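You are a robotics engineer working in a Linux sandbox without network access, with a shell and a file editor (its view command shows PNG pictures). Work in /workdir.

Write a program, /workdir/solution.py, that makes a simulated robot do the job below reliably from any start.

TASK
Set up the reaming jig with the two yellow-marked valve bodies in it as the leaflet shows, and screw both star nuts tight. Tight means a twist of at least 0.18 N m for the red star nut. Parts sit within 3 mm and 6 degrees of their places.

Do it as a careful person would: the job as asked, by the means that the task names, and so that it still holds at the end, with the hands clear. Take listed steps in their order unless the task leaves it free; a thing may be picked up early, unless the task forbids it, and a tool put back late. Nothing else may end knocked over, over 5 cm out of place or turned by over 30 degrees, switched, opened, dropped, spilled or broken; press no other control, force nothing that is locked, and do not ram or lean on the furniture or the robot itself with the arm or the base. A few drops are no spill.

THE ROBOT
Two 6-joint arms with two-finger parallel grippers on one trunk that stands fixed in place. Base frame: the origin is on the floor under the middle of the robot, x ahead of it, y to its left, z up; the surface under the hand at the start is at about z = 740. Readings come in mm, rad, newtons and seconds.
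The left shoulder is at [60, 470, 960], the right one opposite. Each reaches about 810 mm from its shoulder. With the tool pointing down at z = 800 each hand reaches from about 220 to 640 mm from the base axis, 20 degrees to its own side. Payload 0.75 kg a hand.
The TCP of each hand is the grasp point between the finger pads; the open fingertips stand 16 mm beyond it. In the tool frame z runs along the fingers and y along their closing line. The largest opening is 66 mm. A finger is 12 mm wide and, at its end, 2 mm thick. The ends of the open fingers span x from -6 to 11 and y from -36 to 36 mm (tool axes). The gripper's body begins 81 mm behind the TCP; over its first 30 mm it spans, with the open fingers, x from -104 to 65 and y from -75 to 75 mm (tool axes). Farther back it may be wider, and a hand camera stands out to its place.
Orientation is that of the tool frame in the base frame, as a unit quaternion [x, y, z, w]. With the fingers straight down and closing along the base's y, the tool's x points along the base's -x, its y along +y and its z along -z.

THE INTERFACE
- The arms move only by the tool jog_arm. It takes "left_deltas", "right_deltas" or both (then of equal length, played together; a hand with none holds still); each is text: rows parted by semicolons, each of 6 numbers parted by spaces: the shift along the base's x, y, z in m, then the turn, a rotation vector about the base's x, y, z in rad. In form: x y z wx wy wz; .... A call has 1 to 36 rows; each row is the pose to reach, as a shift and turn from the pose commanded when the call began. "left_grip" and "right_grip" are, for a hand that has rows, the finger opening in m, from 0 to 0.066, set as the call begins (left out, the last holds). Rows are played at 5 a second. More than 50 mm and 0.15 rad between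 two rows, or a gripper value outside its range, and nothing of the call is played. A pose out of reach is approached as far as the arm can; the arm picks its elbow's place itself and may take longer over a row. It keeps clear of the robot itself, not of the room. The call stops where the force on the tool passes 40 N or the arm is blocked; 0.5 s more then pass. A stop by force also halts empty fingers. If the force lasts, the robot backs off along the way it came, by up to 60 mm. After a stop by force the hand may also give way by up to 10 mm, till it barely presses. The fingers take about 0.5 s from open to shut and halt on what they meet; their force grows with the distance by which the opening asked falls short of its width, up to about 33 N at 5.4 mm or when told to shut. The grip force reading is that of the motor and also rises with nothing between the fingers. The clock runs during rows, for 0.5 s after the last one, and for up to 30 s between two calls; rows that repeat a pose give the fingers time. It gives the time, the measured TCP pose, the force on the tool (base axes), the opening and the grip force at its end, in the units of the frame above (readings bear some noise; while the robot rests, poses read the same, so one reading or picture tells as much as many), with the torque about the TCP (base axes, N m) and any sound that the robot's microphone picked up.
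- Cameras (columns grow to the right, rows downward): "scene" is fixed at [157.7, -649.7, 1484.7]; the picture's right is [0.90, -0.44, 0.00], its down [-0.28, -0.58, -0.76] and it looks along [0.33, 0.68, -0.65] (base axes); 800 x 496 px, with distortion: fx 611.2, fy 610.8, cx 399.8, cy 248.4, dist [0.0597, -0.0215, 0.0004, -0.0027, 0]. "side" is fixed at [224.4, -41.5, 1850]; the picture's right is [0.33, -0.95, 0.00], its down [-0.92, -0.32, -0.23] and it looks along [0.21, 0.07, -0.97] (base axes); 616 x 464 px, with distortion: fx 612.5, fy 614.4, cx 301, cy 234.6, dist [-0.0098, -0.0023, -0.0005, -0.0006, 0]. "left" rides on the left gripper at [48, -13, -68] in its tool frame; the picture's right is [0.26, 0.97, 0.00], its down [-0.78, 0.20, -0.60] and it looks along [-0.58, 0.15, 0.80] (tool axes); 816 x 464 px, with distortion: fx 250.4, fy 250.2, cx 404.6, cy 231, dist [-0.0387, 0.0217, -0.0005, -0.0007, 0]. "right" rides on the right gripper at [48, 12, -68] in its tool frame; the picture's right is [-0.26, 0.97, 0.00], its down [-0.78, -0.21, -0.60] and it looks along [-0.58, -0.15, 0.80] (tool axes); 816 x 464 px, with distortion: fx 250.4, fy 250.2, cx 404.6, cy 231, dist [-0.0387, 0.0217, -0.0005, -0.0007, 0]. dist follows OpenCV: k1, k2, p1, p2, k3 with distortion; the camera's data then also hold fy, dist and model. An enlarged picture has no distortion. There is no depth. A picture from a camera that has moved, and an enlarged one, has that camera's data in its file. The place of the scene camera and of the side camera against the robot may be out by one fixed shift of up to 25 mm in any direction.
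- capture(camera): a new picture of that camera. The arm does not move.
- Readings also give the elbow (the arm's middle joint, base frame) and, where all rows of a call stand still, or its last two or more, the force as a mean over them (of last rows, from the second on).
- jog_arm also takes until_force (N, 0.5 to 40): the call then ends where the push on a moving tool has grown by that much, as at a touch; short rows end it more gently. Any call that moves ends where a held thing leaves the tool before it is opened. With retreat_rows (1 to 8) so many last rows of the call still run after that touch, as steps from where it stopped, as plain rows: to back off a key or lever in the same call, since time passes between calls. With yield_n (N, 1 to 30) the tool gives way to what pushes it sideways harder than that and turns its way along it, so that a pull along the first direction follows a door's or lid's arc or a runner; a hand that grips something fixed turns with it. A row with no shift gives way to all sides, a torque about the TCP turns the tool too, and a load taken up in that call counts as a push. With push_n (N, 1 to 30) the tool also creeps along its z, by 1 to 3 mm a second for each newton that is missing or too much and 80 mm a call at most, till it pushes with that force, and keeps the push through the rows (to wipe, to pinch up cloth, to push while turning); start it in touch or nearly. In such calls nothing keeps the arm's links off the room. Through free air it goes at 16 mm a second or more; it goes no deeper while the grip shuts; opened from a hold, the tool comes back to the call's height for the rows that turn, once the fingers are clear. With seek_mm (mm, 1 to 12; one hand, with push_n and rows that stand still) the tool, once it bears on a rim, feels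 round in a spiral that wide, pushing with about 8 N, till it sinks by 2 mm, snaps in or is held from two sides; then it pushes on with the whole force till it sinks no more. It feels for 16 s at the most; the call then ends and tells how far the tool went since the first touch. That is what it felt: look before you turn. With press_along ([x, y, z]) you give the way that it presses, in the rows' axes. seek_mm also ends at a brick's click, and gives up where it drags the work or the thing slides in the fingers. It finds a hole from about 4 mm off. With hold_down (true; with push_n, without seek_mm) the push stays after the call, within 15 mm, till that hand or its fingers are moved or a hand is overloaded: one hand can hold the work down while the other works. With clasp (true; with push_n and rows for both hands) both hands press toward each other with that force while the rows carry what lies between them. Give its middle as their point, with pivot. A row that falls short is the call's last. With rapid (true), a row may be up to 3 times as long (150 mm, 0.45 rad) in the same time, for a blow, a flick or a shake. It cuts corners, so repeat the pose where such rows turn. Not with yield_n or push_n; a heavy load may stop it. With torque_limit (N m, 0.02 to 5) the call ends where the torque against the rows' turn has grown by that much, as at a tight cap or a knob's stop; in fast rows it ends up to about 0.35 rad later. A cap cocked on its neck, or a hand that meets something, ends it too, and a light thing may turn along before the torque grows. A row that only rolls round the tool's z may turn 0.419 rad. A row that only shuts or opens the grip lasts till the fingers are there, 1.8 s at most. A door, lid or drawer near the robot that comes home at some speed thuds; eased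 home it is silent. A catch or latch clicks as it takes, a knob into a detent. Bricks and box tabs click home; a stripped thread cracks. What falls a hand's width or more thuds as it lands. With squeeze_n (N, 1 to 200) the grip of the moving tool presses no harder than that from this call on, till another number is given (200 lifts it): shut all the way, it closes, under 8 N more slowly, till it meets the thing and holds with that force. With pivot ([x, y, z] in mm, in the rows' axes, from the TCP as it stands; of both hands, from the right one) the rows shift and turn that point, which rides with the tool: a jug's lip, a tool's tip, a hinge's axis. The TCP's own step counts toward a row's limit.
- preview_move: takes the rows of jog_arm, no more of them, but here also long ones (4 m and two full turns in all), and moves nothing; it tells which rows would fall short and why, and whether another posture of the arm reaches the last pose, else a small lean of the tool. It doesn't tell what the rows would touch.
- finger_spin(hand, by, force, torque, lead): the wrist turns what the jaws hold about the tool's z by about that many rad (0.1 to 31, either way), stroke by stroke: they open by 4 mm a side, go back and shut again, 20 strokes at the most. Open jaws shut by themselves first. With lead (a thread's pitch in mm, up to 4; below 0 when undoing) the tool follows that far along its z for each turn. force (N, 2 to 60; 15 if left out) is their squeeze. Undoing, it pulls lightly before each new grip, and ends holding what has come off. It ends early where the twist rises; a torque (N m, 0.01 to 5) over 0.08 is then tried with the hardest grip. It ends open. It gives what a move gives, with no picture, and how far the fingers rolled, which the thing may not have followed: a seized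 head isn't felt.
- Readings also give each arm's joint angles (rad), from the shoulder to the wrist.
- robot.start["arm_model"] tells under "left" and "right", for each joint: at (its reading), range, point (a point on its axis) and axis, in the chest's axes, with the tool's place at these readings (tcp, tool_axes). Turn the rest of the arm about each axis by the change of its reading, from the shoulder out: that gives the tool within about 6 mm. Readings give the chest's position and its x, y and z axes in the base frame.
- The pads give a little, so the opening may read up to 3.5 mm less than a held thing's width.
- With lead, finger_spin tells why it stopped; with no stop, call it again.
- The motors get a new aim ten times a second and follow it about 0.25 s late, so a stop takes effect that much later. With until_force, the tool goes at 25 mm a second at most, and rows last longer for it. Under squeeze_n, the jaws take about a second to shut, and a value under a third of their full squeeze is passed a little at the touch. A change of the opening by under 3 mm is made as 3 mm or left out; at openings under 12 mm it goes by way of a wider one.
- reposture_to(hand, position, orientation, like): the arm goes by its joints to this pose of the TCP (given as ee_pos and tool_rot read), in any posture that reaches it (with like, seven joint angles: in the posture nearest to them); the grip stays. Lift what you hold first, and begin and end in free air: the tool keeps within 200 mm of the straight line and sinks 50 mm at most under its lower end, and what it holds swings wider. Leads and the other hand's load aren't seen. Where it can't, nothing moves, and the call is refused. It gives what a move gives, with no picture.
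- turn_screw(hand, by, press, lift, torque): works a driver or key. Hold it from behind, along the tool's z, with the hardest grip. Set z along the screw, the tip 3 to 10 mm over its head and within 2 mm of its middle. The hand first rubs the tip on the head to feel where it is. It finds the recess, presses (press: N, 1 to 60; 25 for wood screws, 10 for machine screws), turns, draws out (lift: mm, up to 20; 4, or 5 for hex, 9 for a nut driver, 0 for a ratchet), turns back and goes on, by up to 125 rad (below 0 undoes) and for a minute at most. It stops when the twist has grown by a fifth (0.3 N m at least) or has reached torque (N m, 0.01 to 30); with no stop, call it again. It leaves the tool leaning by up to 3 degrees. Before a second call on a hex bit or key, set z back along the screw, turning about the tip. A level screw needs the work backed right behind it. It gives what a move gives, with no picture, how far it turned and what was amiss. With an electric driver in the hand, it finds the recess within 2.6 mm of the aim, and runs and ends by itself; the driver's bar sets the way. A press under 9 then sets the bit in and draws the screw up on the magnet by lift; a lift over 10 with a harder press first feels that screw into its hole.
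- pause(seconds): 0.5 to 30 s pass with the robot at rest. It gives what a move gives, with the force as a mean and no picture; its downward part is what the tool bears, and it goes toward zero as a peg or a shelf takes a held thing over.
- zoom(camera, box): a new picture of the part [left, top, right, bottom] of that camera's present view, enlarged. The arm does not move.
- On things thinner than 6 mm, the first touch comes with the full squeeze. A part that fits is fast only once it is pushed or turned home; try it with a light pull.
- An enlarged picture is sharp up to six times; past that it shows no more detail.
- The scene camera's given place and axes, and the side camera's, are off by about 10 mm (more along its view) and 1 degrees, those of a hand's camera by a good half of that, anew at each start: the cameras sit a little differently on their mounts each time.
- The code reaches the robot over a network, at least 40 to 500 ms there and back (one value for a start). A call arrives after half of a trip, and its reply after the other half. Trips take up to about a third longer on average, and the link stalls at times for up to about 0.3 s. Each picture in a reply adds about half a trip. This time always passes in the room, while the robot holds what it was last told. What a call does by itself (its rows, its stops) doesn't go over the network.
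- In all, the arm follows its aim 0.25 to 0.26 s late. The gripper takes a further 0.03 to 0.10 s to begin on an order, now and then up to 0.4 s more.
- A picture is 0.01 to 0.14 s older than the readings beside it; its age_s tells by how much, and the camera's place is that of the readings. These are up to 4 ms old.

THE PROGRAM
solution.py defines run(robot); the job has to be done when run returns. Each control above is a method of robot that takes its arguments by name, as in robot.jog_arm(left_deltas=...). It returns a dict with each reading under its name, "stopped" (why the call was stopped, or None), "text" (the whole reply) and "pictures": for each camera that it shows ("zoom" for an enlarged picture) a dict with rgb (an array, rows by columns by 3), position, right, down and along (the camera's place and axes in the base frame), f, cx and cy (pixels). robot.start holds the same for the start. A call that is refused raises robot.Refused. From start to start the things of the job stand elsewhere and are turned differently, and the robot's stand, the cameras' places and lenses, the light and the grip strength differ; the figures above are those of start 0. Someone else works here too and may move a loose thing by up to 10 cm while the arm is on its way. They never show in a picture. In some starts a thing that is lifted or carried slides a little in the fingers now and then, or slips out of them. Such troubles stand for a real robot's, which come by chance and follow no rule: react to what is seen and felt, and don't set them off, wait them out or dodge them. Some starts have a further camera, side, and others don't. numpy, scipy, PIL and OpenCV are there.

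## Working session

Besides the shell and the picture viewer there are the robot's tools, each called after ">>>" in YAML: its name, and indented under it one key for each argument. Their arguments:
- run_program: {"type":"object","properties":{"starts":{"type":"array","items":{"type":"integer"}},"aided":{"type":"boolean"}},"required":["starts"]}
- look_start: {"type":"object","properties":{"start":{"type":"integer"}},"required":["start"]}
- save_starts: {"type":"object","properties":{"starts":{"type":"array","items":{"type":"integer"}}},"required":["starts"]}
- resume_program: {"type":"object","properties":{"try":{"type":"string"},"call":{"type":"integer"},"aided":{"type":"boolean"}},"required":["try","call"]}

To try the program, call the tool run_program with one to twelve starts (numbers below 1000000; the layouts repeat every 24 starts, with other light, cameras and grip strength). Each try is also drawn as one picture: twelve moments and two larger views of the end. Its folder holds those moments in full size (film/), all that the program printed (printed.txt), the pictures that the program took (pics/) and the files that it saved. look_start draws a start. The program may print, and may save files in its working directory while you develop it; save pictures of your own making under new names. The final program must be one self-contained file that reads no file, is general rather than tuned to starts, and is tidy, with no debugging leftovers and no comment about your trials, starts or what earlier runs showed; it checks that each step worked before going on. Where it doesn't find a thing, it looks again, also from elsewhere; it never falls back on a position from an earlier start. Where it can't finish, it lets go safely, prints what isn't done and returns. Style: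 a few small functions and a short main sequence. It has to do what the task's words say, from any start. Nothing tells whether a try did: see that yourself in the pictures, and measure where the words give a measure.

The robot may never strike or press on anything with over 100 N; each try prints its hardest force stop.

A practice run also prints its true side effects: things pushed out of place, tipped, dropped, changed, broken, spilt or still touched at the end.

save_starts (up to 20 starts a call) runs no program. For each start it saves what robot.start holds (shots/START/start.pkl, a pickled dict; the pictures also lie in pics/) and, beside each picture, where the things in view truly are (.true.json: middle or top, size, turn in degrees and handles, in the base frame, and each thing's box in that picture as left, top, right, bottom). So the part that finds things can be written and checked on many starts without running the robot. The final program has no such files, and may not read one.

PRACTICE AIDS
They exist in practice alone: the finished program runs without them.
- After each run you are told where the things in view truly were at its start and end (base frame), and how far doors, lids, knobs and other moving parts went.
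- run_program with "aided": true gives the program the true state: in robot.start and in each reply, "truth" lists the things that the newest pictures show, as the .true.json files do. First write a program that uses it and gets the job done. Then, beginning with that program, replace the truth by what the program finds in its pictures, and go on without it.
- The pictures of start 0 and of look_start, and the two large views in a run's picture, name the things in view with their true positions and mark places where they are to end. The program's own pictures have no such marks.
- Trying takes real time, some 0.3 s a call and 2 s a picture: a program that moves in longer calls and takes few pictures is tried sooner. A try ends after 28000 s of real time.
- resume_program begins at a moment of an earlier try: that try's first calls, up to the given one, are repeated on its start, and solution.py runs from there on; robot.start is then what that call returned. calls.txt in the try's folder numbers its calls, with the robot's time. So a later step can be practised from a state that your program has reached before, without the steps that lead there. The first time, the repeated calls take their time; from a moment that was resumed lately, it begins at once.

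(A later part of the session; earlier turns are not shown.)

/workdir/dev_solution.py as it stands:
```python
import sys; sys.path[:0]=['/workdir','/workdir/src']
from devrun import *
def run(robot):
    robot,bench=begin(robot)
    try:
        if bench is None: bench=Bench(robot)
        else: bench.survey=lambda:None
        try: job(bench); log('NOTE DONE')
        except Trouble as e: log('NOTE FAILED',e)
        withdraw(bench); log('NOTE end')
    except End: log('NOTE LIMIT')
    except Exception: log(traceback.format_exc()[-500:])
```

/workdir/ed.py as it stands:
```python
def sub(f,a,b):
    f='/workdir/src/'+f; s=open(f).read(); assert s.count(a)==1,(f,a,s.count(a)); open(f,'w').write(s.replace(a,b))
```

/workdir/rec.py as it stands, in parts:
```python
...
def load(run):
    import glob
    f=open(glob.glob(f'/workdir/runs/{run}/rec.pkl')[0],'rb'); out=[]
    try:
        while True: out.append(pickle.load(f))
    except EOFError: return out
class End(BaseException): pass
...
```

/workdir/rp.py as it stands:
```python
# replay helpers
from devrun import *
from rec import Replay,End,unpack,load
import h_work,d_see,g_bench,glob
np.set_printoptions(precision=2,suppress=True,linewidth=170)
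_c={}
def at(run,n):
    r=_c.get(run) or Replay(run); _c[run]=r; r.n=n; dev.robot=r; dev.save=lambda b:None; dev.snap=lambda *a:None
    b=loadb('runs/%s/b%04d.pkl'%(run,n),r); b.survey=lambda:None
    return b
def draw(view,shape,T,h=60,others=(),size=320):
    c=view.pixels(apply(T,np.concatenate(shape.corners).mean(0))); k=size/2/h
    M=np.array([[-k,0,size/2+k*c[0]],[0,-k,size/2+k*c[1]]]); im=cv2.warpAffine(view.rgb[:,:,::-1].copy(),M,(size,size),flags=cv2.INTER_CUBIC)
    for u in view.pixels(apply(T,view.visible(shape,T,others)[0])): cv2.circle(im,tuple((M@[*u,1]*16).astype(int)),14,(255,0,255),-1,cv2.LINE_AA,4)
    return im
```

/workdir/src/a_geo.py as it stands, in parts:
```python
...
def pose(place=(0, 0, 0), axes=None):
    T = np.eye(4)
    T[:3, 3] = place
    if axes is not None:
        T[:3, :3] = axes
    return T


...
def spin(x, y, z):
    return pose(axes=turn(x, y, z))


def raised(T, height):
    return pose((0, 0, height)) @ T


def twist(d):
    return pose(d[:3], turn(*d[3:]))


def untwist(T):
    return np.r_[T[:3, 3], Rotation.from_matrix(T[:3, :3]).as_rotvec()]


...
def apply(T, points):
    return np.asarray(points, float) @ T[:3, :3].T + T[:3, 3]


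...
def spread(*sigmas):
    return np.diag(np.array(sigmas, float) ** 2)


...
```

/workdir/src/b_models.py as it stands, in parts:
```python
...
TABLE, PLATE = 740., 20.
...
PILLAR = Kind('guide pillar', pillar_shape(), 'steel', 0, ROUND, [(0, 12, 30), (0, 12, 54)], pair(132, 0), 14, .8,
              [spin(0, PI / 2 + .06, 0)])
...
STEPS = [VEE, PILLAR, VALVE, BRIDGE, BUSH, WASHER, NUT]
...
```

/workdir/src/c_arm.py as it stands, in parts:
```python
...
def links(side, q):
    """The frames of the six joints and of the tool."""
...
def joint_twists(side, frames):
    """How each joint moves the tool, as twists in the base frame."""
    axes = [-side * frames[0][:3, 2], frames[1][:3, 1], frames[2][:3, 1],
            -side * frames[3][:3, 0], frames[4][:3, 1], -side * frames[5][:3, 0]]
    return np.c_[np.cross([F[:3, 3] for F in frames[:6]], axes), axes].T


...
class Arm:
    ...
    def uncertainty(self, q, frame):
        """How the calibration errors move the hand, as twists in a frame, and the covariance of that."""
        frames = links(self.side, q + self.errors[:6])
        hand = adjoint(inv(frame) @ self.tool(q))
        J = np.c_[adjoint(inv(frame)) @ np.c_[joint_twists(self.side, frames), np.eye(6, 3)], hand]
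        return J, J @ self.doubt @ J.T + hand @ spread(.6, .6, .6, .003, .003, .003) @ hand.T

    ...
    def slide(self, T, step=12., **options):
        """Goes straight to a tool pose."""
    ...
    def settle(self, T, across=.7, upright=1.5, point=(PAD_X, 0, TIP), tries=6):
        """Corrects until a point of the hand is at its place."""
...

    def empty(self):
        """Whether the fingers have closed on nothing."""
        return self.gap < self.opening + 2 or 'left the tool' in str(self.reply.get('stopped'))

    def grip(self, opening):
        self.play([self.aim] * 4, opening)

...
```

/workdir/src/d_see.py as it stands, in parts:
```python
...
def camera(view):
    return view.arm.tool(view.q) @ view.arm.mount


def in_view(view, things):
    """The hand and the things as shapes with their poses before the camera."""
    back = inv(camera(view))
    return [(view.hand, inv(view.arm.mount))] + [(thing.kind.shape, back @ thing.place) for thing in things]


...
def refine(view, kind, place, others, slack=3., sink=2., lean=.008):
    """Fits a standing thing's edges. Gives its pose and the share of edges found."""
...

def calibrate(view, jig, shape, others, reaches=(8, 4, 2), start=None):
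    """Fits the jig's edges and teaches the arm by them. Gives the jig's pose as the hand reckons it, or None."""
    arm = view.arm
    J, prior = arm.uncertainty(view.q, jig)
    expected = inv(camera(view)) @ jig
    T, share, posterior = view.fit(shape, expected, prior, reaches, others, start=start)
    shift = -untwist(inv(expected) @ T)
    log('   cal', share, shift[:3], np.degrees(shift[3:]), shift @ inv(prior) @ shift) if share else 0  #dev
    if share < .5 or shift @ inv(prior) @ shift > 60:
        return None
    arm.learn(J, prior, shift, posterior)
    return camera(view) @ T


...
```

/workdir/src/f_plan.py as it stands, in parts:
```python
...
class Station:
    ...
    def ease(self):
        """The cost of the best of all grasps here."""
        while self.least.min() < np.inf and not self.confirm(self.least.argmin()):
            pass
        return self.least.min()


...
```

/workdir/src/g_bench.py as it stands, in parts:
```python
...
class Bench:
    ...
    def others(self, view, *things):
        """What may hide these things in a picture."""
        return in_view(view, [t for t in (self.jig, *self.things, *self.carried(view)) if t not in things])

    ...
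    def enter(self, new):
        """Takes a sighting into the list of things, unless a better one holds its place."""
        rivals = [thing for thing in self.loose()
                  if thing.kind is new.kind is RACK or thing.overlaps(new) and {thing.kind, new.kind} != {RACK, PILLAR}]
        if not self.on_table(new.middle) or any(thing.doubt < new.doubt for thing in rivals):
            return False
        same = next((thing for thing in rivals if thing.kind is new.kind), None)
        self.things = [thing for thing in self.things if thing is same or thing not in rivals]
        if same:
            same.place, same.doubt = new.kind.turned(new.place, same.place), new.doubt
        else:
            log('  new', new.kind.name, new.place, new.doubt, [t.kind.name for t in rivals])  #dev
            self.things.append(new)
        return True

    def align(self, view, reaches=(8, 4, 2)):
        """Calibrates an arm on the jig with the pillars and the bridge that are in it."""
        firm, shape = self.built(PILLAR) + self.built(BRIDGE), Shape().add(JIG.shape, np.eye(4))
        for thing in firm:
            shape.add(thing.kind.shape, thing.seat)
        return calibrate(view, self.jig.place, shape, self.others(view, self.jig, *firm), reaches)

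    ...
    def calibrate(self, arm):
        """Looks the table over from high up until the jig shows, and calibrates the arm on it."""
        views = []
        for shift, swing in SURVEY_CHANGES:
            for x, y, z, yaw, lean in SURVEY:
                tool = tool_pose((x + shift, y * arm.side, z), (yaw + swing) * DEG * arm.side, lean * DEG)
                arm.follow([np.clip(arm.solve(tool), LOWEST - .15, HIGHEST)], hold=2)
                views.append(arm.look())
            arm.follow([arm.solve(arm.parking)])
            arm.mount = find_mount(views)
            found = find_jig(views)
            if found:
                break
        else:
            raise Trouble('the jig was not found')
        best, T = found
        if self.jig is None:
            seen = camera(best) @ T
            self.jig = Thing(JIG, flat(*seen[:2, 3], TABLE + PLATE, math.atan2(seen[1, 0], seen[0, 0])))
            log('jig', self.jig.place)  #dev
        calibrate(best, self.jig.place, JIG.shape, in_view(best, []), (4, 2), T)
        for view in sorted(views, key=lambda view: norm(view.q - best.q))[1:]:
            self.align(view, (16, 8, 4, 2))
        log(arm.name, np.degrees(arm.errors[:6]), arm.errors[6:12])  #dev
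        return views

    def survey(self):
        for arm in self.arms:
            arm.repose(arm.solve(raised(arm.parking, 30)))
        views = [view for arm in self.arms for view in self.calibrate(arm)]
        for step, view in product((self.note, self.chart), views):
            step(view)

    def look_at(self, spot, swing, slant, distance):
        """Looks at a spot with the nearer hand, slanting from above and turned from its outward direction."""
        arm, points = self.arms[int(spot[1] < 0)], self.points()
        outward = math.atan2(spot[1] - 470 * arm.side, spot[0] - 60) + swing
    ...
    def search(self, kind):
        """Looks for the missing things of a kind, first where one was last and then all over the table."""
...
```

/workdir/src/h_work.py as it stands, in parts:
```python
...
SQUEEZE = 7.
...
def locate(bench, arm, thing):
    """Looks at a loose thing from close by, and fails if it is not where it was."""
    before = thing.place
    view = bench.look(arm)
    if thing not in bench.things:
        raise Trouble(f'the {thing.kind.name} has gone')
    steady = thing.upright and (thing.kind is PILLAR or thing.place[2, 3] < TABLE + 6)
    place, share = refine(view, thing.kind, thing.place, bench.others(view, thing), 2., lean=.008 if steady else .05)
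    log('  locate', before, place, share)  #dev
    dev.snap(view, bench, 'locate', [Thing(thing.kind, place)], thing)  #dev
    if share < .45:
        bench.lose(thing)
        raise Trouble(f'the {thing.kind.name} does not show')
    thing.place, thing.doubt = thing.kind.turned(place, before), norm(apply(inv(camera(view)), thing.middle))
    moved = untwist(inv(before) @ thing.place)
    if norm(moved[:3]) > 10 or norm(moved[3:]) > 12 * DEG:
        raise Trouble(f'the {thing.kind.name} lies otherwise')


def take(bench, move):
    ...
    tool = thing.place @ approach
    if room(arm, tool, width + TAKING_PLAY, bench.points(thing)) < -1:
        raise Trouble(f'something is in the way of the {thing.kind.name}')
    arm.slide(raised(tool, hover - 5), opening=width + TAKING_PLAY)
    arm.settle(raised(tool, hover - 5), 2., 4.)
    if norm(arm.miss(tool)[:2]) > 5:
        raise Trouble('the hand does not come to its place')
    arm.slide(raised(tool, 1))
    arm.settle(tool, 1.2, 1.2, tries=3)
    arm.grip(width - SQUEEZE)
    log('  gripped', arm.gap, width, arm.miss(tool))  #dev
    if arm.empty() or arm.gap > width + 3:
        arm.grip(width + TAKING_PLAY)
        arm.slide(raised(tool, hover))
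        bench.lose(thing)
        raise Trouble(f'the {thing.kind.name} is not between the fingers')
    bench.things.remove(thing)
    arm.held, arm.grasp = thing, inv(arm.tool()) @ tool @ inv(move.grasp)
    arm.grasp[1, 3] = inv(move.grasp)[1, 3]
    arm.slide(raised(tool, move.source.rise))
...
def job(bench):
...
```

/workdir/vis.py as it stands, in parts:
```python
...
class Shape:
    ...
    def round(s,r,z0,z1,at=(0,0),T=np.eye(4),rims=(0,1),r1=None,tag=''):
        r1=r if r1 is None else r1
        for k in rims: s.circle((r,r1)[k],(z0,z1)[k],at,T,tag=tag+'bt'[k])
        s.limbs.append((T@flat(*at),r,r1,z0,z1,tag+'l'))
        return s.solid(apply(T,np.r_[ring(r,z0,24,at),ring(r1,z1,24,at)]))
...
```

```bash
cd /workdir; cat > t30.py <<'E'
# fit richer error models to the calibration measurements
import sys
from rp import *
def torques(side,q,w):
    frames=links(side,q); at_=[F[:3,3] for F in frames]
    weights=[(1,(at_[1]+at_[2])/2,7.8),(2,(at_[2]+at_[3])/2,7.4),(5,apply(frames[6],(-12,0,-120)),8.3),(5,at_[6],w)]
    tw=joint_twists(side,frames)
    return sum(-w/1000*(tw[2]+tw[3]*p[1]-tw[4]*p[0])*(np.arange(6)<=last) for last,p,w in weights)
def feats(d,mode):
    q=d['q']; tq=torques(d['side'],q,d['w']); F=[]
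    if 'flex' in mode: F+=[(np.diag(tq)[1:],np.array([.003,.005,.02,.02,.02]))]
    if 'edge' in mode: F+=[(np.diag(d['edge']),np.full(6,.004))]
    if 'sign' in mode: F+=[(np.diag(np.tanh(tq/.1))[3:],np.full(3,.01))]
    if 'scale' in mode: F+=[(np.diag(q-[0,0,1.5,0,1.2,0]),np.full(6,.01))]
    if 'sin' in mode: F+=[(np.diag(np.sin(q)),np.full(6,.01)),(np.diag(np.cos(q)),np.full(6,.01))]
    return (np.concatenate([f for f,_ in F]),np.concatenate([s for _,s in F])) if F else (np.zeros((0,6)),np.zeros(0))
base=np.array([.03,.015,.015,.05,.03,.03,15,15,5,.5,.3,1.5,.004,.004,.004])
for run in sys.argv[1:]:
  D=pickle.load(open('cal_%s.pkl'%run,'rb'))
  for side in (1,-1):
    S=[d for d in D if d['side']==side]
    for mode in ('','flex','edge','sign','scale','sin','flex edge sign'):
        Fs=[feats(d,mode) for d in S]; sig=np.r_[base,.03,.03,.03,Fs[0][1]]
        def miss(x,d,F):
            tool=pose(x[6:9])@links(side,d['q']+x[:6]+x[18:]@F)[-1]@twist(x[9:15])
            e=inv(tool@d['mount'])@d['jig']@spin(*x[15:18]*[.1,.1,1])
            return untwist(inv(d['T'])@e),tool
        W=[np.linalg.cholesky(inv(d['post']+spread(.5,.5,.5,.002,.002,.002))).T for d in S]
        f=lambda x:np.concatenate([w@miss(x,d,F)[0] for d,w,(F,_) in zip(S,W,Fs)]+[x/sig])
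        r=least_squares(f,np.zeros(len(sig)),x_scale=sig,loss='soft_l1',f_scale=2,max_nfev=15)
        # miss at the fingertips
        ms=[]
        for d,(F,_) in zip(S,Fs):
            m,tool=miss(r.x,d,F); ms.append(apply(d['jig']@inv(d['T'])@inv(d['mount']),PAD)-apply(spin(0,0,0)@d['jig']@inv(d['jig']@spin(*r.x[15:18]*[.1,.1,1]))@tool,PAD))
        ms=norm(ms,axis=1)
        print(run,side,len(S),'%-15s'%mode,'cost %.0f med %.2f p90 %.2f max %.1f'%(r.cost,np.median(ms),np.percentile(ms,90),ms.max()),(r.x[18:]*1000).round(1) if mode!='sin' else '')
E
export OMP_NUM_THREADS=1; python t30.py 030_start1 > o1.txt & python t30.py 030_start2 > o2.txt; wait; cat o1.txt o2.txt
```

```text
030_start1 1 52                 cost 142 med 0.81 p90 2.00 max 4.0 []
030_start1 1 52 flex            cost 140 med 0.80 p90 1.88 max 4.0 [ 0.2 -0.2 -1.8  3.1 -1. ]
030_start1 1 52 edge            cost 137 med 0.79 p90 2.00 max 4.2 [-0.1  0.3  0.1 -0.2 -0.1 -0.2]
030_start1 1 52 sign            cost 139 med 0.81 p90 1.97 max 4.0 [-0.7  0.6 -1.9]
030_start1 1 52 scale           cost 135 med 0.79 p90 1.86 max 4.0 [-2.6  1.1  2.5  2.3  3.5 -0.5]
030_start1 1 52 sin             cost 134 med 0.80 p90 1.97 max 4.0 
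030_start1 1 52 flex edge sign  cost 135 med 0.78 p90 1.93 max 4.2 [ 0.1  0.   2.5 -1.1 -0.6 -0.1  0.2  0.2 -0.2 -0.  -0.2 -1.1  0.7 -1.5]
030_start1 -1 25                 cost 57 med 1.68 p90 5.23 max 9.5 []
030_start1 -1 25 flex            cost 56 med 1.67 p90 5.22 max 9.6 [ 0.1 -0.4  5.1  3.9 -0.4]
030_start1 -1 25 edge            cost 56 med 1.59 p90 5.23 max 9.5 [-0.2 -0.1  0.1 -0.3  0.5  0.2]
030_start1 -1 25 sign            cost 57 med 1.63 p90 5.33 max 9.5 [ 0.7 -0.2 -0.7]
030_start1 -1 25 scale           cost 56 med 1.57 p90 5.26 max 9.7 [-0.2 -0.9 -1.6 -3.8 -2.4 -0.2]
030_start1 -1 25 sin             cost 55 med 1.52 p90 5.36 max 9.6 
030_start1 -1 25 flex edge sign  cost 53 med 1.54 p90 5.31 max 9.6 [ 0.2 -0.5  1.2 11.7 -1.1 -0.2 -0.2  0.5 -0.4  0.5  0.1  0.3 -2.7 -2.7]
030_start2 1 47                 cost 108 med 0.79 p90 2.62 max 3.3 []
030_start2 1 47 flex            cost 106 med 0.82 p90 2.40 max 3.4 [ 0.4 -1.1 -1.1  2.7 -3.6]
030_start2 1 47 edge            cost 102 med 0.84 p90 2.42 max 3.5 [-0.   0.5  0.2 -0.   0.4 -0. ]
030_start2 1 47 sign            cost 108 med 0.80 p90 2.62 max 3.3 [-0.2 -0.  -3.5]
030_start2 1 47 scale           cost 97 med 0.92 p90 1.98 max 3.3 [-2.7  2.3  3.1  1.6  1.1  0.4]
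030_start2 1 47 sin             cost 93 med 0.87 p90 1.89 max 3.4 
030_start2 1 47 flex edge sign  cost 100 med 0.80 p90 2.30 max 3.6 [ 0.3 -0.8 -0.4  4.9 -1.9 -0.1  0.4  0.2 -0.1  0.3 -0.2 -0.2 -0.8 -4.8]
030_start2 -1 18                 cost 62 med 1.53 p90 3.60 max 8.3 []
030_start2 -1 18 flex            cost 53 med 1.50 p90 3.45 max 8.8 [ 1.2 -3.4  7.2 10.6  3.3]
030_start2 -1 18 edge            cost 55 med 1.52 p90 3.41 max 8.5 [ 0.1  0.6  0.3 -1.   1.5  0.7]
030_start2 -1 18 sign            cost 61 med 1.55 p90 3.54 max 8.3 [ 0.1 -1.   5.6]
030_start2 -1 18 scale           cost 54 med 1.52 p90 3.42 max 8.6 [-1.7  3.6 -0.1 -3.7 -3.2 -0. ]
030_start2 -1 18 sin             cost 51 med 1.44 p90 3.41 max 9.1 
030_start2 -1 18 flex edge sign  cost 48 med 1.46 p90 3.41 max 8.9 [ 1.2 -3.3  8.2 15.7  2.2  0.   0.1  0.6 -0.8  1.1  0.5 -0.7 -3.6  5.6]
```

```bash
cd /workdir; cat > t31.py <<'E'
from rp import *
D=pickle.load(open('cal_030_start2.pkl','rb'))
for d in D:
    if d['side']==-1:
        m=untwist(inv(d['expected'])@d['T']); print(d['n'],'%.2f'%d['share'],m[:3],np.degrees(m[3:]),d['q'],'%.0f'%norm(d['T'][:3,3]))
b=at('030_start2',168); dev.quiet=True
orig=d_see.calibrate
def cal(view,jig,shape,others,reaches=(8,4,2),start=None):
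    if dev.robot.n==193:
        J,prior=view.arm.uncertainty(view.q,jig); print('prior',np.sqrt(np.diag(prior))*[1,1,1,57,57,57], view.q)
        e=inv(camera(view))@jig
        for pr in (prior,9*prior):
          for re in ((8,4,2),(16,8,4,2),(24,12,6,3,2)):
            T,share,post=view.fit(shape,e,pr,re,others); s=untwist(inv(e)@T); print(re,share,s[:3],np.degrees(s[3:]),s@inv(prior)@s)
        raise End()
    return orig(view,jig,shape,others,reaches,start)
g_bench.calibrate=cal
try: job(b)
except End: pass
E
python t31.py
```

```text
32 0.88 [ 12.23 -27.28   3.01] [-4.08  1.79 -0.85] [ 0.6   0.46  1.09  0.09  1.48 -0.72] 407
32 0.93 [-0.07  0.99  1.42] [-0.58  0.15 -0.2 ] [ 0.35  0.39  1.08 -0.02  1.46  0.09] 484
32 0.73 [ 0.73 -1.66 -3.  ] [-0.66 -1.1   0.11] [ 0.17  0.16  1.44  0.    1.49 -0.1 ] 565
32 0.84 [0.01 1.31 0.52] [-0.06  0.47 -0.05] [ 0.7   0.58  0.81 -0.11  1.52  0.43] 380
32 0.87 [ 0.22 -0.1  -0.43] [ 0.34 -0.3   0.21] [ 0.83  0.41  1.11 -0.    1.63  0.48] 408
32 0.80 [1.14 2.02 0.06] [ 0.4  -0.17 -0.3 ] [0.99 0.31 1.25 0.06 1.64 0.73] 447
193 0.77 [-4.47 -1.35  2.45] [-0.62  0.36  0.36] [0.47 1.06 0.94 0.79 0.74 2.08] 207
219 0.81 [-4.28  1.51 -1.67] [0.32 0.37 0.91] [0.9  0.3  1.85 0.06 0.76 0.01] 347
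227 0.85 [-2.56 -0.57  2.52] [-0.04  0.37  0.19] [ 0.63  0.82  0.98  0.18  1.13 -0.43] 232
238 0.82 [-1.89 -0.59  0.41] [-0.08  0.1   0.13] [ 0.63  0.82  0.95  0.18  1.16 -0.42] 238
271 0.74 [-0.79  0.01 -0.67] [-0.09  0.02  0.04] [ 0.39  0.53  1.58  0.07  1.07 -0.83] 396
278 0.89 [-2.91 -2.4   2.36] [-0.06  0.29  0.35] [0.89 0.61 1.55 0.07 1.04 0.65] 277
387 0.79 [-1.85 -1.4  -0.13] [-0.26  0.25  0.39] [ 0.62  0.45  1.86  0.06  0.89 -0.01] 353
394 0.84 [-2.13 -0.83  2.33] [ 0.21 -0.19 -0.16] [ 0.93  0.82  1.22  0.07  1.15 -0.1 ] 234
435 0.75 [-2.04  0.07  1.13] [-0.22  0.66 -0.21] [ 0.42  0.77  1.34  0.56  0.68 -0.95] 275
442 0.85 [-1.87  0.06 -0.69] [0.13 0.37 0.29] [ 0.74  0.85  0.91  0.16  0.91 -0.2 ] 192
452 0.89 [-2.09  0.1  -0.92] [0.25 0.55 0.3 ] [ 0.74  0.85  0.94  0.16  0.88 -0.19] 188
466 0.77 [-1.33 -0.58  1.54] [ 0.03 -0.12 -0.15] [ 0.94  0.81  1.28  0.07  1.09 -0.09] 238
prior [1.74 1.46 1.46 0.27 0.27 0.29] [0.47 1.06 0.94 0.79 0.74 2.08]
(8, 4, 2) 0.5142112391024868 [ 3.22 -1.22  2.47] [-0.6   0.3   0.41] 16.007882471222192
(16, 8, 4, 2) 0.7745695583876326 [-4.33 -1.24  2.63] [-0.47  0.26  0.43] 10.761204403042573
(24, 12, 6, 3, 2) 0.7700887090808979 [-4.33 -1.23  2.64] [-0.48  0.26  0.43] 10.822241645341217
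(8, 4, 2) 0.47989300159689774 [ 3.31 -0.66  3.22] [-0.15  0.28  0.47] 21.735595800158293
(16, 8, 4, 2) 0.7635960976808698 [-4.46 -1.34  2.48] [-0.6   0.34  0.37] 14.128932367558287
(24, 12, 6, 3, 2) 0.7609502002564541 [-4.45 -1.33  2.49] [-0.59  0.34  0.38] 13.931990639974867
```

```bash
cd /workdir; awk '$1>=410 && $1<=432' runs/030_start1/log.txt | cut -c1-200; cat calls.py; python calls.py 030_start1 417 425; grep -h "  locate" runs/030_start*/log.txt | awk '{print $6,$11,$14}' | tr '\n' ';'
```

```text
 410   722   lower [0.1 1.5 -34.7] [-0.2 0.1 -28.5] [-0.0 0.5 -26.8] [-0.4 -0.6 -25.1] [-0.3 -0.5 -25.0] [-0.2 -0.5 -24.2] [0.3 -0.6 -21.8] [-0.6 -0.2 -19.3] [-0.8 -0.0 -17.2] [-0.4 -0.4 -15.5] [-0.7 
 413   725    cal 0.70 [0.5 -0.1 0.5] [-0.2 -0.2 -0.1] 4.48
 413   725   seat 0.86 [-0.4 0.1 0.4] 4.15
 413   725 MOVE washer <250.8 -261.1 739.5 y0.0 t0.1> relay <260.0 -10.0 740.0 y0.0 t0.0> right 24 2.90 <254.9 -257.9 757.6 y-142.5 t8.0> <264.8 -8.0 758.1 y-157.5 t8.0>
 417   735    cal 0.38 [-1.6 -2.6 1.5] [0.1 0.1 0.3] 5.32
 417   735   locate <250.8 -261.1 739.5 y0.0 t0.1> <250.4 -264.4 736.6 y0.0 t0.1> 0.81
 420   740    settle [0.5 0.6 -1.7]
 421   741    settle [0.4 0.5 -1.6]
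 422   742    settle [0.5 0.5 -1.7]
 423   743 TROUBLE stopped in row 1 (right hand): the force on the tool passed its limit at 40 N (the readings are from after the stop); the commanded pose is now the measured one
 423   743 MOVE washer <250.4 -264.4 736.6 y-0.0 t0.1> relay <260.0 -10.0 740.0 y0.0 t0.0> right 24 2.92 <252.9 -259.9 754.7 y-120.0 t8.0> <264.8 -8.0 758.1 y-157.5 t8.0>
 428   750    cal 0.57 [-1.3 -2.0 1.5] [0.1 0.1 0.2] 3.46
 428   750   locate <250.4 -264.4 736.6 y-0.0 t0.1> <250.1 -263.9 737.1 y0.0 t0.1> 0.13
 428   750 TROUBLE the washer does not show
 432   757    cal 0.62 [-0.3 -0.9 0.5] [-0.1 0.1 0.0] 0.63
import sys,numpy as np
from rec import load
L=load(sys.argv[1]); 
for n in range(int(sys.argv[2]),int(sys.argv[3])+1):
    name,k,r=L[n]
    if name=='capture': print(n,'cap'); continue
    h=k.get('hand') or ('left' if 'left_deltas' in k else 'right')
    rows=k.get(h+'_deltas','').split(';')
    print(n,name[:3],h[0],'%.0f'%r['t'],r[h+'_ee_pos'],'g',r[h+'_finger_gap'],'F',np.round(r[h+'_wrist_force']).astype(int),np.delete(r[h+'_joint angles'],2).round(2),len(rows),np.round(np.array(rows[-1].split()[:3],float)*1000,1),(r['stopped'] or '')[:70])
417 cap
418 jog r 738 [272.5, -268.2, 764.8] g 37.7 F [0 2 3] [ 0.77  0.36  2.24 -0.02  0.65  0.06] 3 [ -0.7  -6.3 -22.6] 
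419 jog r 739 [271.0, -268.5, 755.3] g 37.4 F [ 0 -1 10] [ 0.77  0.38  2.25 -0.02  0.62  0.06] 2 [ -2.1   1.8 -10.2] 
420 jog r 740 [271.3, -268.6, 755.2] g 37.7 F [-4 -6 16] [ 0.77  0.39  2.25 -0.02  0.62  0.05] 2 [ 4.2  1.9 -0.4] 
421 jog r 741 [271.4, -268.5, 755.1] g 37.7 F [-5 -7 18] [ 0.77  0.39  2.25 -0.02  0.62  0.05] 2 [-0.8  1.4 -0.8] 
422 jog r 742 [271.4, -268.5, 755.1] g 37.7 F [-6 -8 21] [ 0.77  0.39  2.25 -0.02  0.62  0.05] 2 [-0.1  0.1 -0.8] 
423 jog r 743 [271.6, -267.9, 755.5] g 24.2 F [1 2 2] [ 0.77  0.39  2.24 -0.01  0.63  0.06] 4 [0. 0. 0.] stopped in row 1 (right hand): the force on the tool passed its limit 
424 jog r 745 [274.8, -265.1, 830.7] g 23.8 F [ 0  0 -4] [ 0.77  0.17  2.21 -0.01  0.87  0.05] 5 [ 6.1  4.5 82.2] 
425 rep r 746 [274.9, -265.0, 830.8] g 23.8 F [ 0  1 -1] [ 0.77  0.17  2.21 -0.01  0.87  0.05] 1 [] 
738.7 738.8 0.91;739.1 738.6 0.97;739.2 738.7 0.95;738.7 738.3 0.98;739.6 738.4 0.88;738.6 738.3 0.96;756.7 757.4 0.96;757.6 758.5 0.84;738.8 740.9 0.80;740.9 740.8 0.79;741.5 740.6 0.77;739.2 739.1 0.90;740.9 740.1 0.66;738.3 739.5 0.82;739.2 740.0 0.96;738.9 737.6 0.83;739.5 736.6 0.81;736.6 737.1 0.13;740.2 738.2 0.62;737.0 737.7 0.84;737.6 739.1 0.86;738.7 738.2 0.96;739.4 738.6 0.89;739.8 739.9 0.99;739.6 738.9 0.99;738.7 738.9 0.98;738.9 739.3 0.99;739.0 738.8 0.92;738.8 739.3 0.89;739.2 738.8 0.93;739.8 740.9 0.24;760.5 758.5 0.90;754.6 754.7 0.87;758.4 757.8 0.89;739.3 740.4 0.92;741.6 741.7 0.47;739.4 740.4 0.92;740.6 741.1 0.90;740.5 739.5 0.84;739.9 739.9 0.79;741.9 740.9 0.71;739.5 739.1 0.66;739.3 738.3 0.83;741.3 739.5 0.94;
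```

```bash
cd /workdir; cp -r src src_030; python - <<'E'
from ed import sub
sub('d_see.py','''def calibrate(view, jig, shape, others, reaches=(8, 4, 2), start=None):''','''def calibrate(view, jig, shape, others, reach=8, start=None):''')
sub('d_see.py','''    T, share, posterior = view.fit(shape, expected, prior, reaches, others, start=start)
''','''    fits = [view.fit(shape, expected, prior, (reach, reach / 2, 4, 2), others, start=start)]
    if 0 < fits[0][1] < .7:
        fits += [view.fit(shape, expected, prior, (wide, wide / 2, 4, 2), others, start=start) for wide in (2 * reach, 3 * reach)]
    T, share, posterior = max(fits, key=lambda fit: fit[1])
''')
sub('g_bench.py','def align(self, view, reaches=(8, 4, 2)):','def align(self, view, reach=8):')
sub('g_bench.py','self.others(view, self.jig, *firm), reaches)','self.others(view, self.jig, *firm), reach)')
sub('g_bench.py','in_view(best, []), (4, 2), T)','in_view(best, []), 4, T)')
sub('g_bench.py','self.align(view, (16, 8, 4, 2))','self.align(view, 16)')
sub('g_bench.py','any(thing.doubt < new.doubt for thing in rivals)','any(thing.doubt * new.kind.radius < new.doubt * thing.kind.radius for thing in rivals)')
sub('g_bench.py','''unless a better one holds its place."""''','''unless a better one or a much larger thing holds its place."""''')
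sub('g_bench.py','''            step(view)

''','''            step(view)
        for kind in STEPS:
            self.search(kind)

''')
sub('h_work.py','''    steady = thing.upright and (thing.kind is PILLAR or thing.place[2, 3] < TABLE + 6)
    place, share = refine(view, thing.kind, thing.place, bench.others(view, thing), 2., lean=.008 if steady else .05)
''','''    height = apply(thing.place, thing.kind.corners)[:, 2].min() - TABLE
    guess, sink = (raised(thing.place, -height), 1.) if height < 4 else (thing.place, 2.)
    lean = .008 if thing.upright and (thing.kind is PILLAR or height < 4) else .05
    fits = [refine(view, thing.kind, guess, bench.others(view, thing), slack, sink, lean) for slack in (2., 6.)]
    place, share = fits[fits[1][1] > fits[0][1] + .1]
''')
sub('h_work.py','''    arm.settle(tool, 1.2, 1.2, tries=3)
    arm.grip(width - SQUEEZE)
''','''    arm.settle(tool, 1.2, 1.2, tries=2)
    if arm.miss(tool)[2] < -1.2:
        tool = raised(tool, -arm.miss(tool)[2])
        arm.ease(raised(tool, .8))
    with suppress(Trouble):
        arm.grip(width - SQUEEZE)
''')
sub('h_work.py','    if arm.empty() or arm.gap > width + 3:',"    if arm.reply['stopped'] or arm.empty() or arm.gap > width + 3:")
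sub('c_arm.py','''    def empty(self):''','''    def ease(self, T):
        """Goes to a tool pose from pressing on something."""
        log('NOTE ease')  #dev
        self.bias = np.zeros(6)
        self.slide(T, touching=True)

    def empty(self):''')
E
cat > build.py <<'E'
import re
out=[]
for f in 'a_geo b_models c_arm d_see f_plan g_bench h_work'.split():
    for l in open('/workdir/src/%s.py'%f):
        if l.rstrip().endswith('#dev'): continue
        out.append(l)
s=''.join(out)
s=re.sub(r'\n{4,}','\n\n\n',s)
open('/workdir/final.py','w').write(s); print(len(s.splitlines()),'lines'); compile(s,'final','exec')
E
python build.py; grep -n "log(\|dev\." final.py; cp dev_solution.py solution.py
```

```text
1768 lines
677:    tone = np.log(cv2.GaussianBlur(view.rgb.astype(np.float32), (0, 0), .7) + 10)
```

>>> run_program:
  starts: [2,3,5,6,7,8]

```text
start 2: the program ran to its end; ended at 190 s after 91 calls; force stops 0; side effects: none; picture: runs/031_start2/film.png
truly, at the start (base frame, mm): black vee block middle [407.0, 309.0, 753.0], turned -144.0 degrees; black vee block middle [408.0, 178.0, 753.0], turned 175.0 degrees; black vee block middle [621.0, 234.0, 753.0], turned -79.0 degrees; black vee block middle [626.0, 166.0, 753.0], turned 52.0 degrees; black vee block middle [325.0, 189.0, 753.0], turned 52.0 degrees; black vee block middle [358.0, 385.0, 753.0], turned 12.0 degrees; blue bridge plate middle [395.0, -37.0, 746.0], turned -75.0 degrees; yellow-marked valve body middle [633.0, 37.0, 765.0], turned 159.0 degrees; guide pillar middle [535.0, 361.0, 789.0], turned -98.0 degrees; knurled guide bush middle [568.0, -153.0, 751.0], turned 133.0 degrees; thick brass washer middle [549.0, -412.0, 744.0], turned -97.0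 degrees; yellow-marked valve body middle [477.0, -297.0, 765.0], turned 11.0 degrees; guide pillar middle [528.0, 312.0, 789.0], turned -98.0 degrees; knurled guide bush middle [376.0, -226.0, 751.0], turned 166.0 degrees; thick brass washer middle [607.0, -57.0, 744.0], turned -131.0 degrees; red star nut middle [300.0, 23.0, 750.0], turned 115.0 degrees
truly, at the end (base frame, mm): black vee block middle [407.0, 309.0, 753.0], turned -144.0 degrees; black vee block middle [520.0, -27.0, 766.0], turned 180.0 degrees; black vee block middle [621.0, 234.0, 753.0], turned -79.0 degrees; black vee block middle [626.0, 166.0, 753.0], turned 52.0 degrees; black vee block middle [325.0, 189.0, 753.0], turned 52.0 degrees; black vee block middle [358.0, 385.0, 753.0], turned 12.0 degrees; blue bridge plate middle [395.0, -37.0, 746.0], turned -75.0 degrees; yellow-marked valve body middle [328.0, 268.0, 765.0], turned -135.0 degrees; guide pillar middle [535.0, 361.0, 789.0], turned -98.0 degrees; knurled guide bush middle [568.0, -153.0, 751.0], turned 133.0 degrees; thick brass washer middle [549.0, -412.0, 744.0], turned -97.0 degrees; yellow-marked valve body middle [477.0, -297.0, 765.0], turned 11.0 degrees; guide pillar middle [528.0, 312.0, 789.0], turned -98.0 degrees; knurled guide bush middle [376.0, -226.0, 751.0], turned 166.0 degrees; thick brass washer middle [607.0, -57.0, 744.0], turned -131.0 degrees; red star nut middle [300.0, 23.0, 750.0], turned 115.0 degrees

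start 3: the program ran to its end; ended at 1489 s after 740 calls; force stops 0; side effects: none; picture: runs/031_start3/film.png
truly, at the start (base frame, mm): black vee block middle [558.0, 127.0, 753.0], turned 141.0 degrees; black vee block middle [480.0, 413.0, 753.0], turned -133.0 degrees; black vee block middle [393.0, 347.0, 753.0], turned 140.0 degrees; black vee block middle [299.0, 192.0, 753.0], turned 51.0 degrees; black vee block middle [320.0, 438.0, 753.0], turned 49.0 degrees; black vee block middle [419.0, 228.0, 753.0], turned 152.0 degrees; blue bridge plate middle [314.0, 11.0, 746.0], turned 113.0 degrees; yellow-marked valve body middle [462.0, -202.0, 765.0], turned 91.0 degrees; guide pillar middle [570.0, 312.0, 789.0], turned -100.0 degrees; knurled guide bush middle [460.0, -331.0, 751.0], turned -101.0 degrees; thick brass washer middle [567.0, 13.0, 744.0], turned -174.0 degrees; yellow-marked valve body middle [697.0, -163.0, 765.0], turned 118.0 degrees; guide pillar middle [561.0, 263.0, 789.0], turned -100.0 degrees; knurled guide bush middle [542.0, -231.0, 751.0], turned -71.0 degrees; thick brass washer middle [342.0, -342.0, 744.0], turned 8.0 degrees; red star nut middle [389.0, -356.0, 750.0], turned 84.0 degrees
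truly, at the end (base frame, mm): black vee block middle [443.0, 51.0, 766.0], turned -90.0 degrees; black vee block middle [443.0, -49.0, 766.0], turned 90.0 degrees; black vee block middle [470.0, -23.0, 766.0], turned 0.0 degrees; black vee block middle [470.0, 23.0, 766.0], turned -180.0 degrees; black vee block middle [470.0, 78.0, 766.0], turned -180.0 degrees; black vee block middle [471.0, -77.0, 766.0], turned -180.0 degrees; blue bridge plate middle [470.0, 0.0, 829.0], turned 90.0 degrees; yellow-marked valve body middle [458.0, 51.0, 798.0], turned -90.0 degrees; guide pillar middle [470.0, -132.0, 791.0], turned -105.0 degrees; knurled guide bush middle [470.0, 50.0, 836.0], turned 148.0 degrees; thick brass washer middle [471.0, 102.0, 839.0], turned -127.0 degrees; yellow-marked valve body middle [459.0, -49.0, 798.0], turned -90.0 degrees; guide pillar middle [470.0, 132.0, 791.0], turned -166.0 degrees; knurled guide bush middle [470.0, -50.0, 835.0], turned -57.0 degrees; thick brass washer middle [471.0, -102.0, 839.0], turned 126.0 degrees; red star nut middle [470.0, 102.0, 853.0], turned -116.0 degrees

start 5: the program ran to its end; ended at 1438 s after 606 calls; force stops 0; side effects: none; picture: runs/031_start5/film.png
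truly, at the start (base frame, mm): black vee block middle [475.0, 329.0, 753.0], turned 99.0 degrees; black vee block middle [606.0, 92.0, 753.0], turned 79.0 degrees; black vee block middle [390.0, 161.0, 753.0], turned -93.0 degrees; black vee block middle [607.0, -75.0, 753.0], turned 131.0 degrees; black vee block middle [328.0, 117.0, 753.0], turned -65.0 degrees; black vee block middle [443.0, 66.0, 753.0], turned -122.0 degrees; blue bridge plate middle [396.0, -127.0, 746.0], turned 91.0 degrees; yellow-marked valve body middle [557.0, -307.0, 765.0], turned 158.0 degrees; guide pillar middle [542.0, 244.0, 789.0], turned -99.0 degrees; knurled guide bush middle [614.0, -135.0, 751.0], turned 60.0 degrees; thick brass washer middle [623.0, -207.0, 744.0], turned 150.0 degrees; yellow-marked valve body middle [503.0, -422.0, 765.0], turned -148.0 degrees; guide pillar middle [535.0, 195.0, 789.0], turned -99.0 degrees; knurled guide bush middle [327.0, -218.0, 751.0], turned -88.0 degrees; thick brass washer middle [312.0, -316.0, 744.0], turned 5.0 degrees; red star nut middle [397.0, -492.0, 750.0], turned -59.0 degrees
truly, at the end (base frame, mm): black vee block middle [520.0, 27.0, 766.0], turned -180.0 degrees; black vee block middle [493.0, -100.0, 766.0], turned -89.0 degrees; black vee block middle [520.0, -27.0, 766.0], turned 180.0 degrees; black vee block middle [493.0, 0.0, 766.0], turned 90.0 degrees; black vee block middle [520.0, -127.0, 766.0], turned -179.0 degrees; black vee block middle [520.0, -73.0, 766.0], turned 1.0 degrees; blue bridge plate middle [384.0, -33.0, 746.0], turned 90.0 degrees; yellow-marked valve body middle [508.0, 0.0, 798.0], turned -90.0 degrees; guide pillar middle [520.0, -182.0, 791.0], turned -139.0 degrees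; knurled guide bush middle [334.0, 79.0, 751.0], turned 119.0 degrees; thick brass washer middle [623.0, -207.0, 744.0], turned 150.0 degrees; yellow-marked valve body middle [508.0, -100.0, 798.0], turned -89.0 degrees; guide pillar middle [520.0, 82.0, 791.0], turned -134.0 degrees; knurled guide bush middle [327.0, -218.0, 751.0], turned -88.0 degrees; thick brass washer middle [312.0, -316.0, 744.0], turned 5.0 degrees; red star nut middle [397.0, -492.0, 750.0], turned -59.0 degrees

start 6: the program ran to its end; ended at 1780 s after 857 calls; force stops 0; side effects: none; picture: runs/031_start6/film.png
truly, at the start (base frame, mm): black vee block middle [397.0, 274.0, 753.0], turned -125.0 degrees; black vee block middle [389.0, 425.0, 753.0], turned -139.0 degrees; black vee block middle [437.0, 460.0, 753.0], turned -24.0 degrees; black vee block middle [491.0, 306.0, 753.0], turned -40.0 degrees; black vee block middle [309.0, 195.0, 753.0], turned -42.0 degrees; black vee block middle [486.0, 244.0, 753.0], turned 39.0 degrees; blue bridge plate middle [404.0, 40.0, 746.0], turned -83.0 degrees; yellow-marked valve body middle [645.0, -244.0, 765.0], turned 149.0 degrees; guide pillar middle [635.0, 331.0, 789.0], turned -111.0 degrees; knurled guide bush middle [323.0, -46.0, 751.0], turned 176.0 degrees; thick brass washer middle [441.0, -291.0, 744.0], turned -160.0 degrees; yellow-marked valve body middle [451.0, -377.0, 765.0], turned 151.0 degrees; guide pillar middle [617.0, 284.0, 789.0], turned -111.0 degrees; knurled guide bush middle [359.0, -181.0, 751.0], turned 76.0 degrees; thick brass washer middle [513.0, -139.0, 744.0], turned -69.0 degrees; red star nut middle [506.0, -263.0, 750.0], turned 118.0 degrees
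truly, at the end (base frame, mm): black vee block middle [493.0, 0.0, 766.0], turned 90.0 degrees; black vee block middle [520.0, 127.0, 766.0], turned -180.0 degrees; black vee block middle [520.0, 27.0, 766.0], turned -180.0 degrees; black vee block middle [520.0, -27.0, 766.0], turned -180.0 degrees; black vee block middle [520.0, 73.0, 766.0], turned -180.0 degrees; black vee block middle [493.0, 100.0, 766.0], turned -90.0 degrees; blue bridge plate middle [521.0, 49.0, 829.0], turned -90.0 degrees; yellow-marked valve body middle [508.0, 0.0, 798.0], turned -90.0 degrees; guide pillar middle [520.0, -82.0, 792.0], turned 180.0 degrees; knurled guide bush middle [521.0, 99.0, 836.0], turned -154.0 degrees; thick brass washer middle [520.0, 152.0, 840.0], turned -138.0 degrees; yellow-marked valve body middle [508.0, 100.0, 798.0], turned -90.0 degrees; guide pillar middle [520.0, 182.0, 792.0], turned -177.0 degrees; knurled guide bush middle [521.0, 0.0, 835.0], turned -128.0 degrees; thick brass washer middle [520.0, -52.0, 839.0], turned -87.0 degrees; red star nut middle [520.0, 152.0, 854.0], turned 17.0 degrees

start 7: the program ran to its end; ended at 1824 s after 843 calls; force stops 0; side effects: none; picture: runs/031_start7/film.png
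truly, at the start (base frame, mm): black vee block middle [338.0, 211.0, 753.0], turned -23.0 degrees; black vee block middle [624.0, 265.0, 753.0], turned -160.0 degrees; black vee block middle [382.0, 127.0, 753.0], turned -14.0 degrees; black vee block middle [620.0, -239.0, 753.0], turned 9.0 degrees; black vee block middle [526.0, 213.0, 753.0], turned -65.0 degrees; black vee block middle [574.0, 60.0, 753.0], turned -87.0 degrees; blue bridge plate middle [370.0, -150.0, 746.0], turned -89.0 degrees; yellow-marked valve body middle [724.0, -294.0, 765.0], turned 6.0 degrees; guide pillar middle [464.0, 105.0, 789.0], turned -104.0 degrees; knurled guide bush middle [700.0, -421.0, 751.0], turned -63.0 degrees; thick brass washer middle [649.0, -329.0, 744.0], turned -133.0 degrees; yellow-marked valve body middle [431.0, -502.0, 765.0], turned 58.0 degrees; guide pillar middle [452.0, 57.0, 789.0], turned -104.0 degrees; knurled guide bush middle [310.0, -155.0, 751.0], turned -151.0 degrees; thick brass washer middle [381.0, -419.0, 744.0], turned 75.0 degrees; red star nut middle [378.0, -338.0, 750.0], turned -166.0 degrees
truly, at the end (base frame, mm): black vee block middle [520.0, -72.0, 766.0], turned 0.0 degrees; black vee block middle [521.0, -173.0, 766.0], turned 180.0 degrees; black vee block middle [520.0, -127.0, 766.0], turned 0.0 degrees; black vee block middle [493.0, -199.0, 766.0], turned -90.0 degrees; black vee block middle [521.0, -227.0, 766.0], turned 180.0 degrees; black vee block middle [493.0, -100.0, 766.0], turned -90.0 degrees; blue bridge plate middle [520.0, -150.0, 829.0], turned -90.0 degrees; yellow-marked valve body middle [509.0, -199.0, 798.0], turned -90.0 degrees; guide pillar middle [520.0, -282.0, 792.0], turned -33.0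 degrees; knurled guide bush middle [520.0, -200.0, 835.0], turned -46.0 degrees; thick brass washer middle [521.0, -48.0, 839.0], turned -100.0 degrees; yellow-marked valve body middle [508.0, -100.0, 798.0], turned -90.0 degrees; guide pillar middle [520.0, -18.0, 792.0], turned 167.0 degrees; knurled guide bush middle [521.0, -100.0, 836.0], turned -119.0 degrees; thick brass washer middle [520.0, -252.0, 839.0], turned 116.0 degrees; red star nut middle [520.0, -252.0, 853.0], turned -20.0 degrees

start 8: the program ran to its end; ended at 1858 s after 862 calls; force stops 0; side effects: none; picture: runs/031_start8/film.png
truly, at the start (base frame, mm): black vee block middle [459.0, 187.0, 753.0], turned -26.0 degrees; black vee block middle [624.0, 406.0, 753.0], turned -20.0 degrees; black vee block middle [461.0, 111.0, 753.0], turned 148.0 degrees; black vee block middle [491.0, 496.0, 753.0], turned -75.0 degrees; black vee block middle [651.0, 100.0, 753.0], turned -54.0 degrees; black vee block middle [673.0, 339.0, 753.0], turned 38.0 degrees; blue bridge plate middle [385.0, 36.0, 746.0], turned -93.0 degrees; yellow-marked valve body middle [657.0, 39.0, 765.0], turned 4.0 degrees; guide pillar middle [517.0, 354.0, 789.0], turned -120.0 degrees; knurled guide bush middle [612.0, -267.0, 751.0], turned 105.0 degrees; thick brass washer middle [597.0, -177.0, 744.0], turned -129.0 degrees; yellow-marked valve body middle [755.0, -189.0, 765.0], turned 95.0 degrees; guide pillar middle [491.0, 310.0, 789.0], turned -120.0 degrees; knurled guide bush middle [467.0, -264.0, 751.0], turned 31.0 degrees; thick brass washer middle [493.0, -186.0, 744.0], turned 51.0 degrees; red star nut middle [388.0, -263.0, 750.0], turned -106.0 degrees
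truly, at the end (base frame, mm): black vee block middle [570.0, 177.0, 766.0], turned 179.0 degrees; black vee block middle [570.0, 123.0, 766.0], turned -1.0 degrees; black vee block middle [543.0, 50.0, 766.0], turned -90.0 degrees; black vee block middle [570.0, 23.0, 766.0], turned 0.0 degrees; black vee block middle [543.0, 150.0, 766.0], turned -91.0 degrees; black vee block middle [570.0, 77.0, 766.0], turned 0.0 degrees; blue bridge plate middle [571.0, 101.0, 830.0], turned -90.0 degrees; yellow-marked valve body middle [558.0, 50.0, 798.0], turned -90.0 degrees; guide pillar middle [570.0, 232.0, 792.0], turned 165.0 degrees; knurled guide bush middle [571.0, 51.0, 836.0], turned 74.0 degrees; thick brass washer middle [570.0, 202.0, 839.0], turned -90.0 degrees; yellow-marked valve body middle [558.0, 149.0, 798.0], turned -91.0 degrees; guide pillar middle [570.0, -32.0, 792.0], turned -80.0 degrees; knurled guide bush middle [571.0, 150.0, 836.0], turned 114.0 degrees; thick brass washer middle [570.0, -2.0, 840.0], turned 150.0 degrees; red star nut middle [570.0, 202.0, 853.0], turned -23.0 degrees
```

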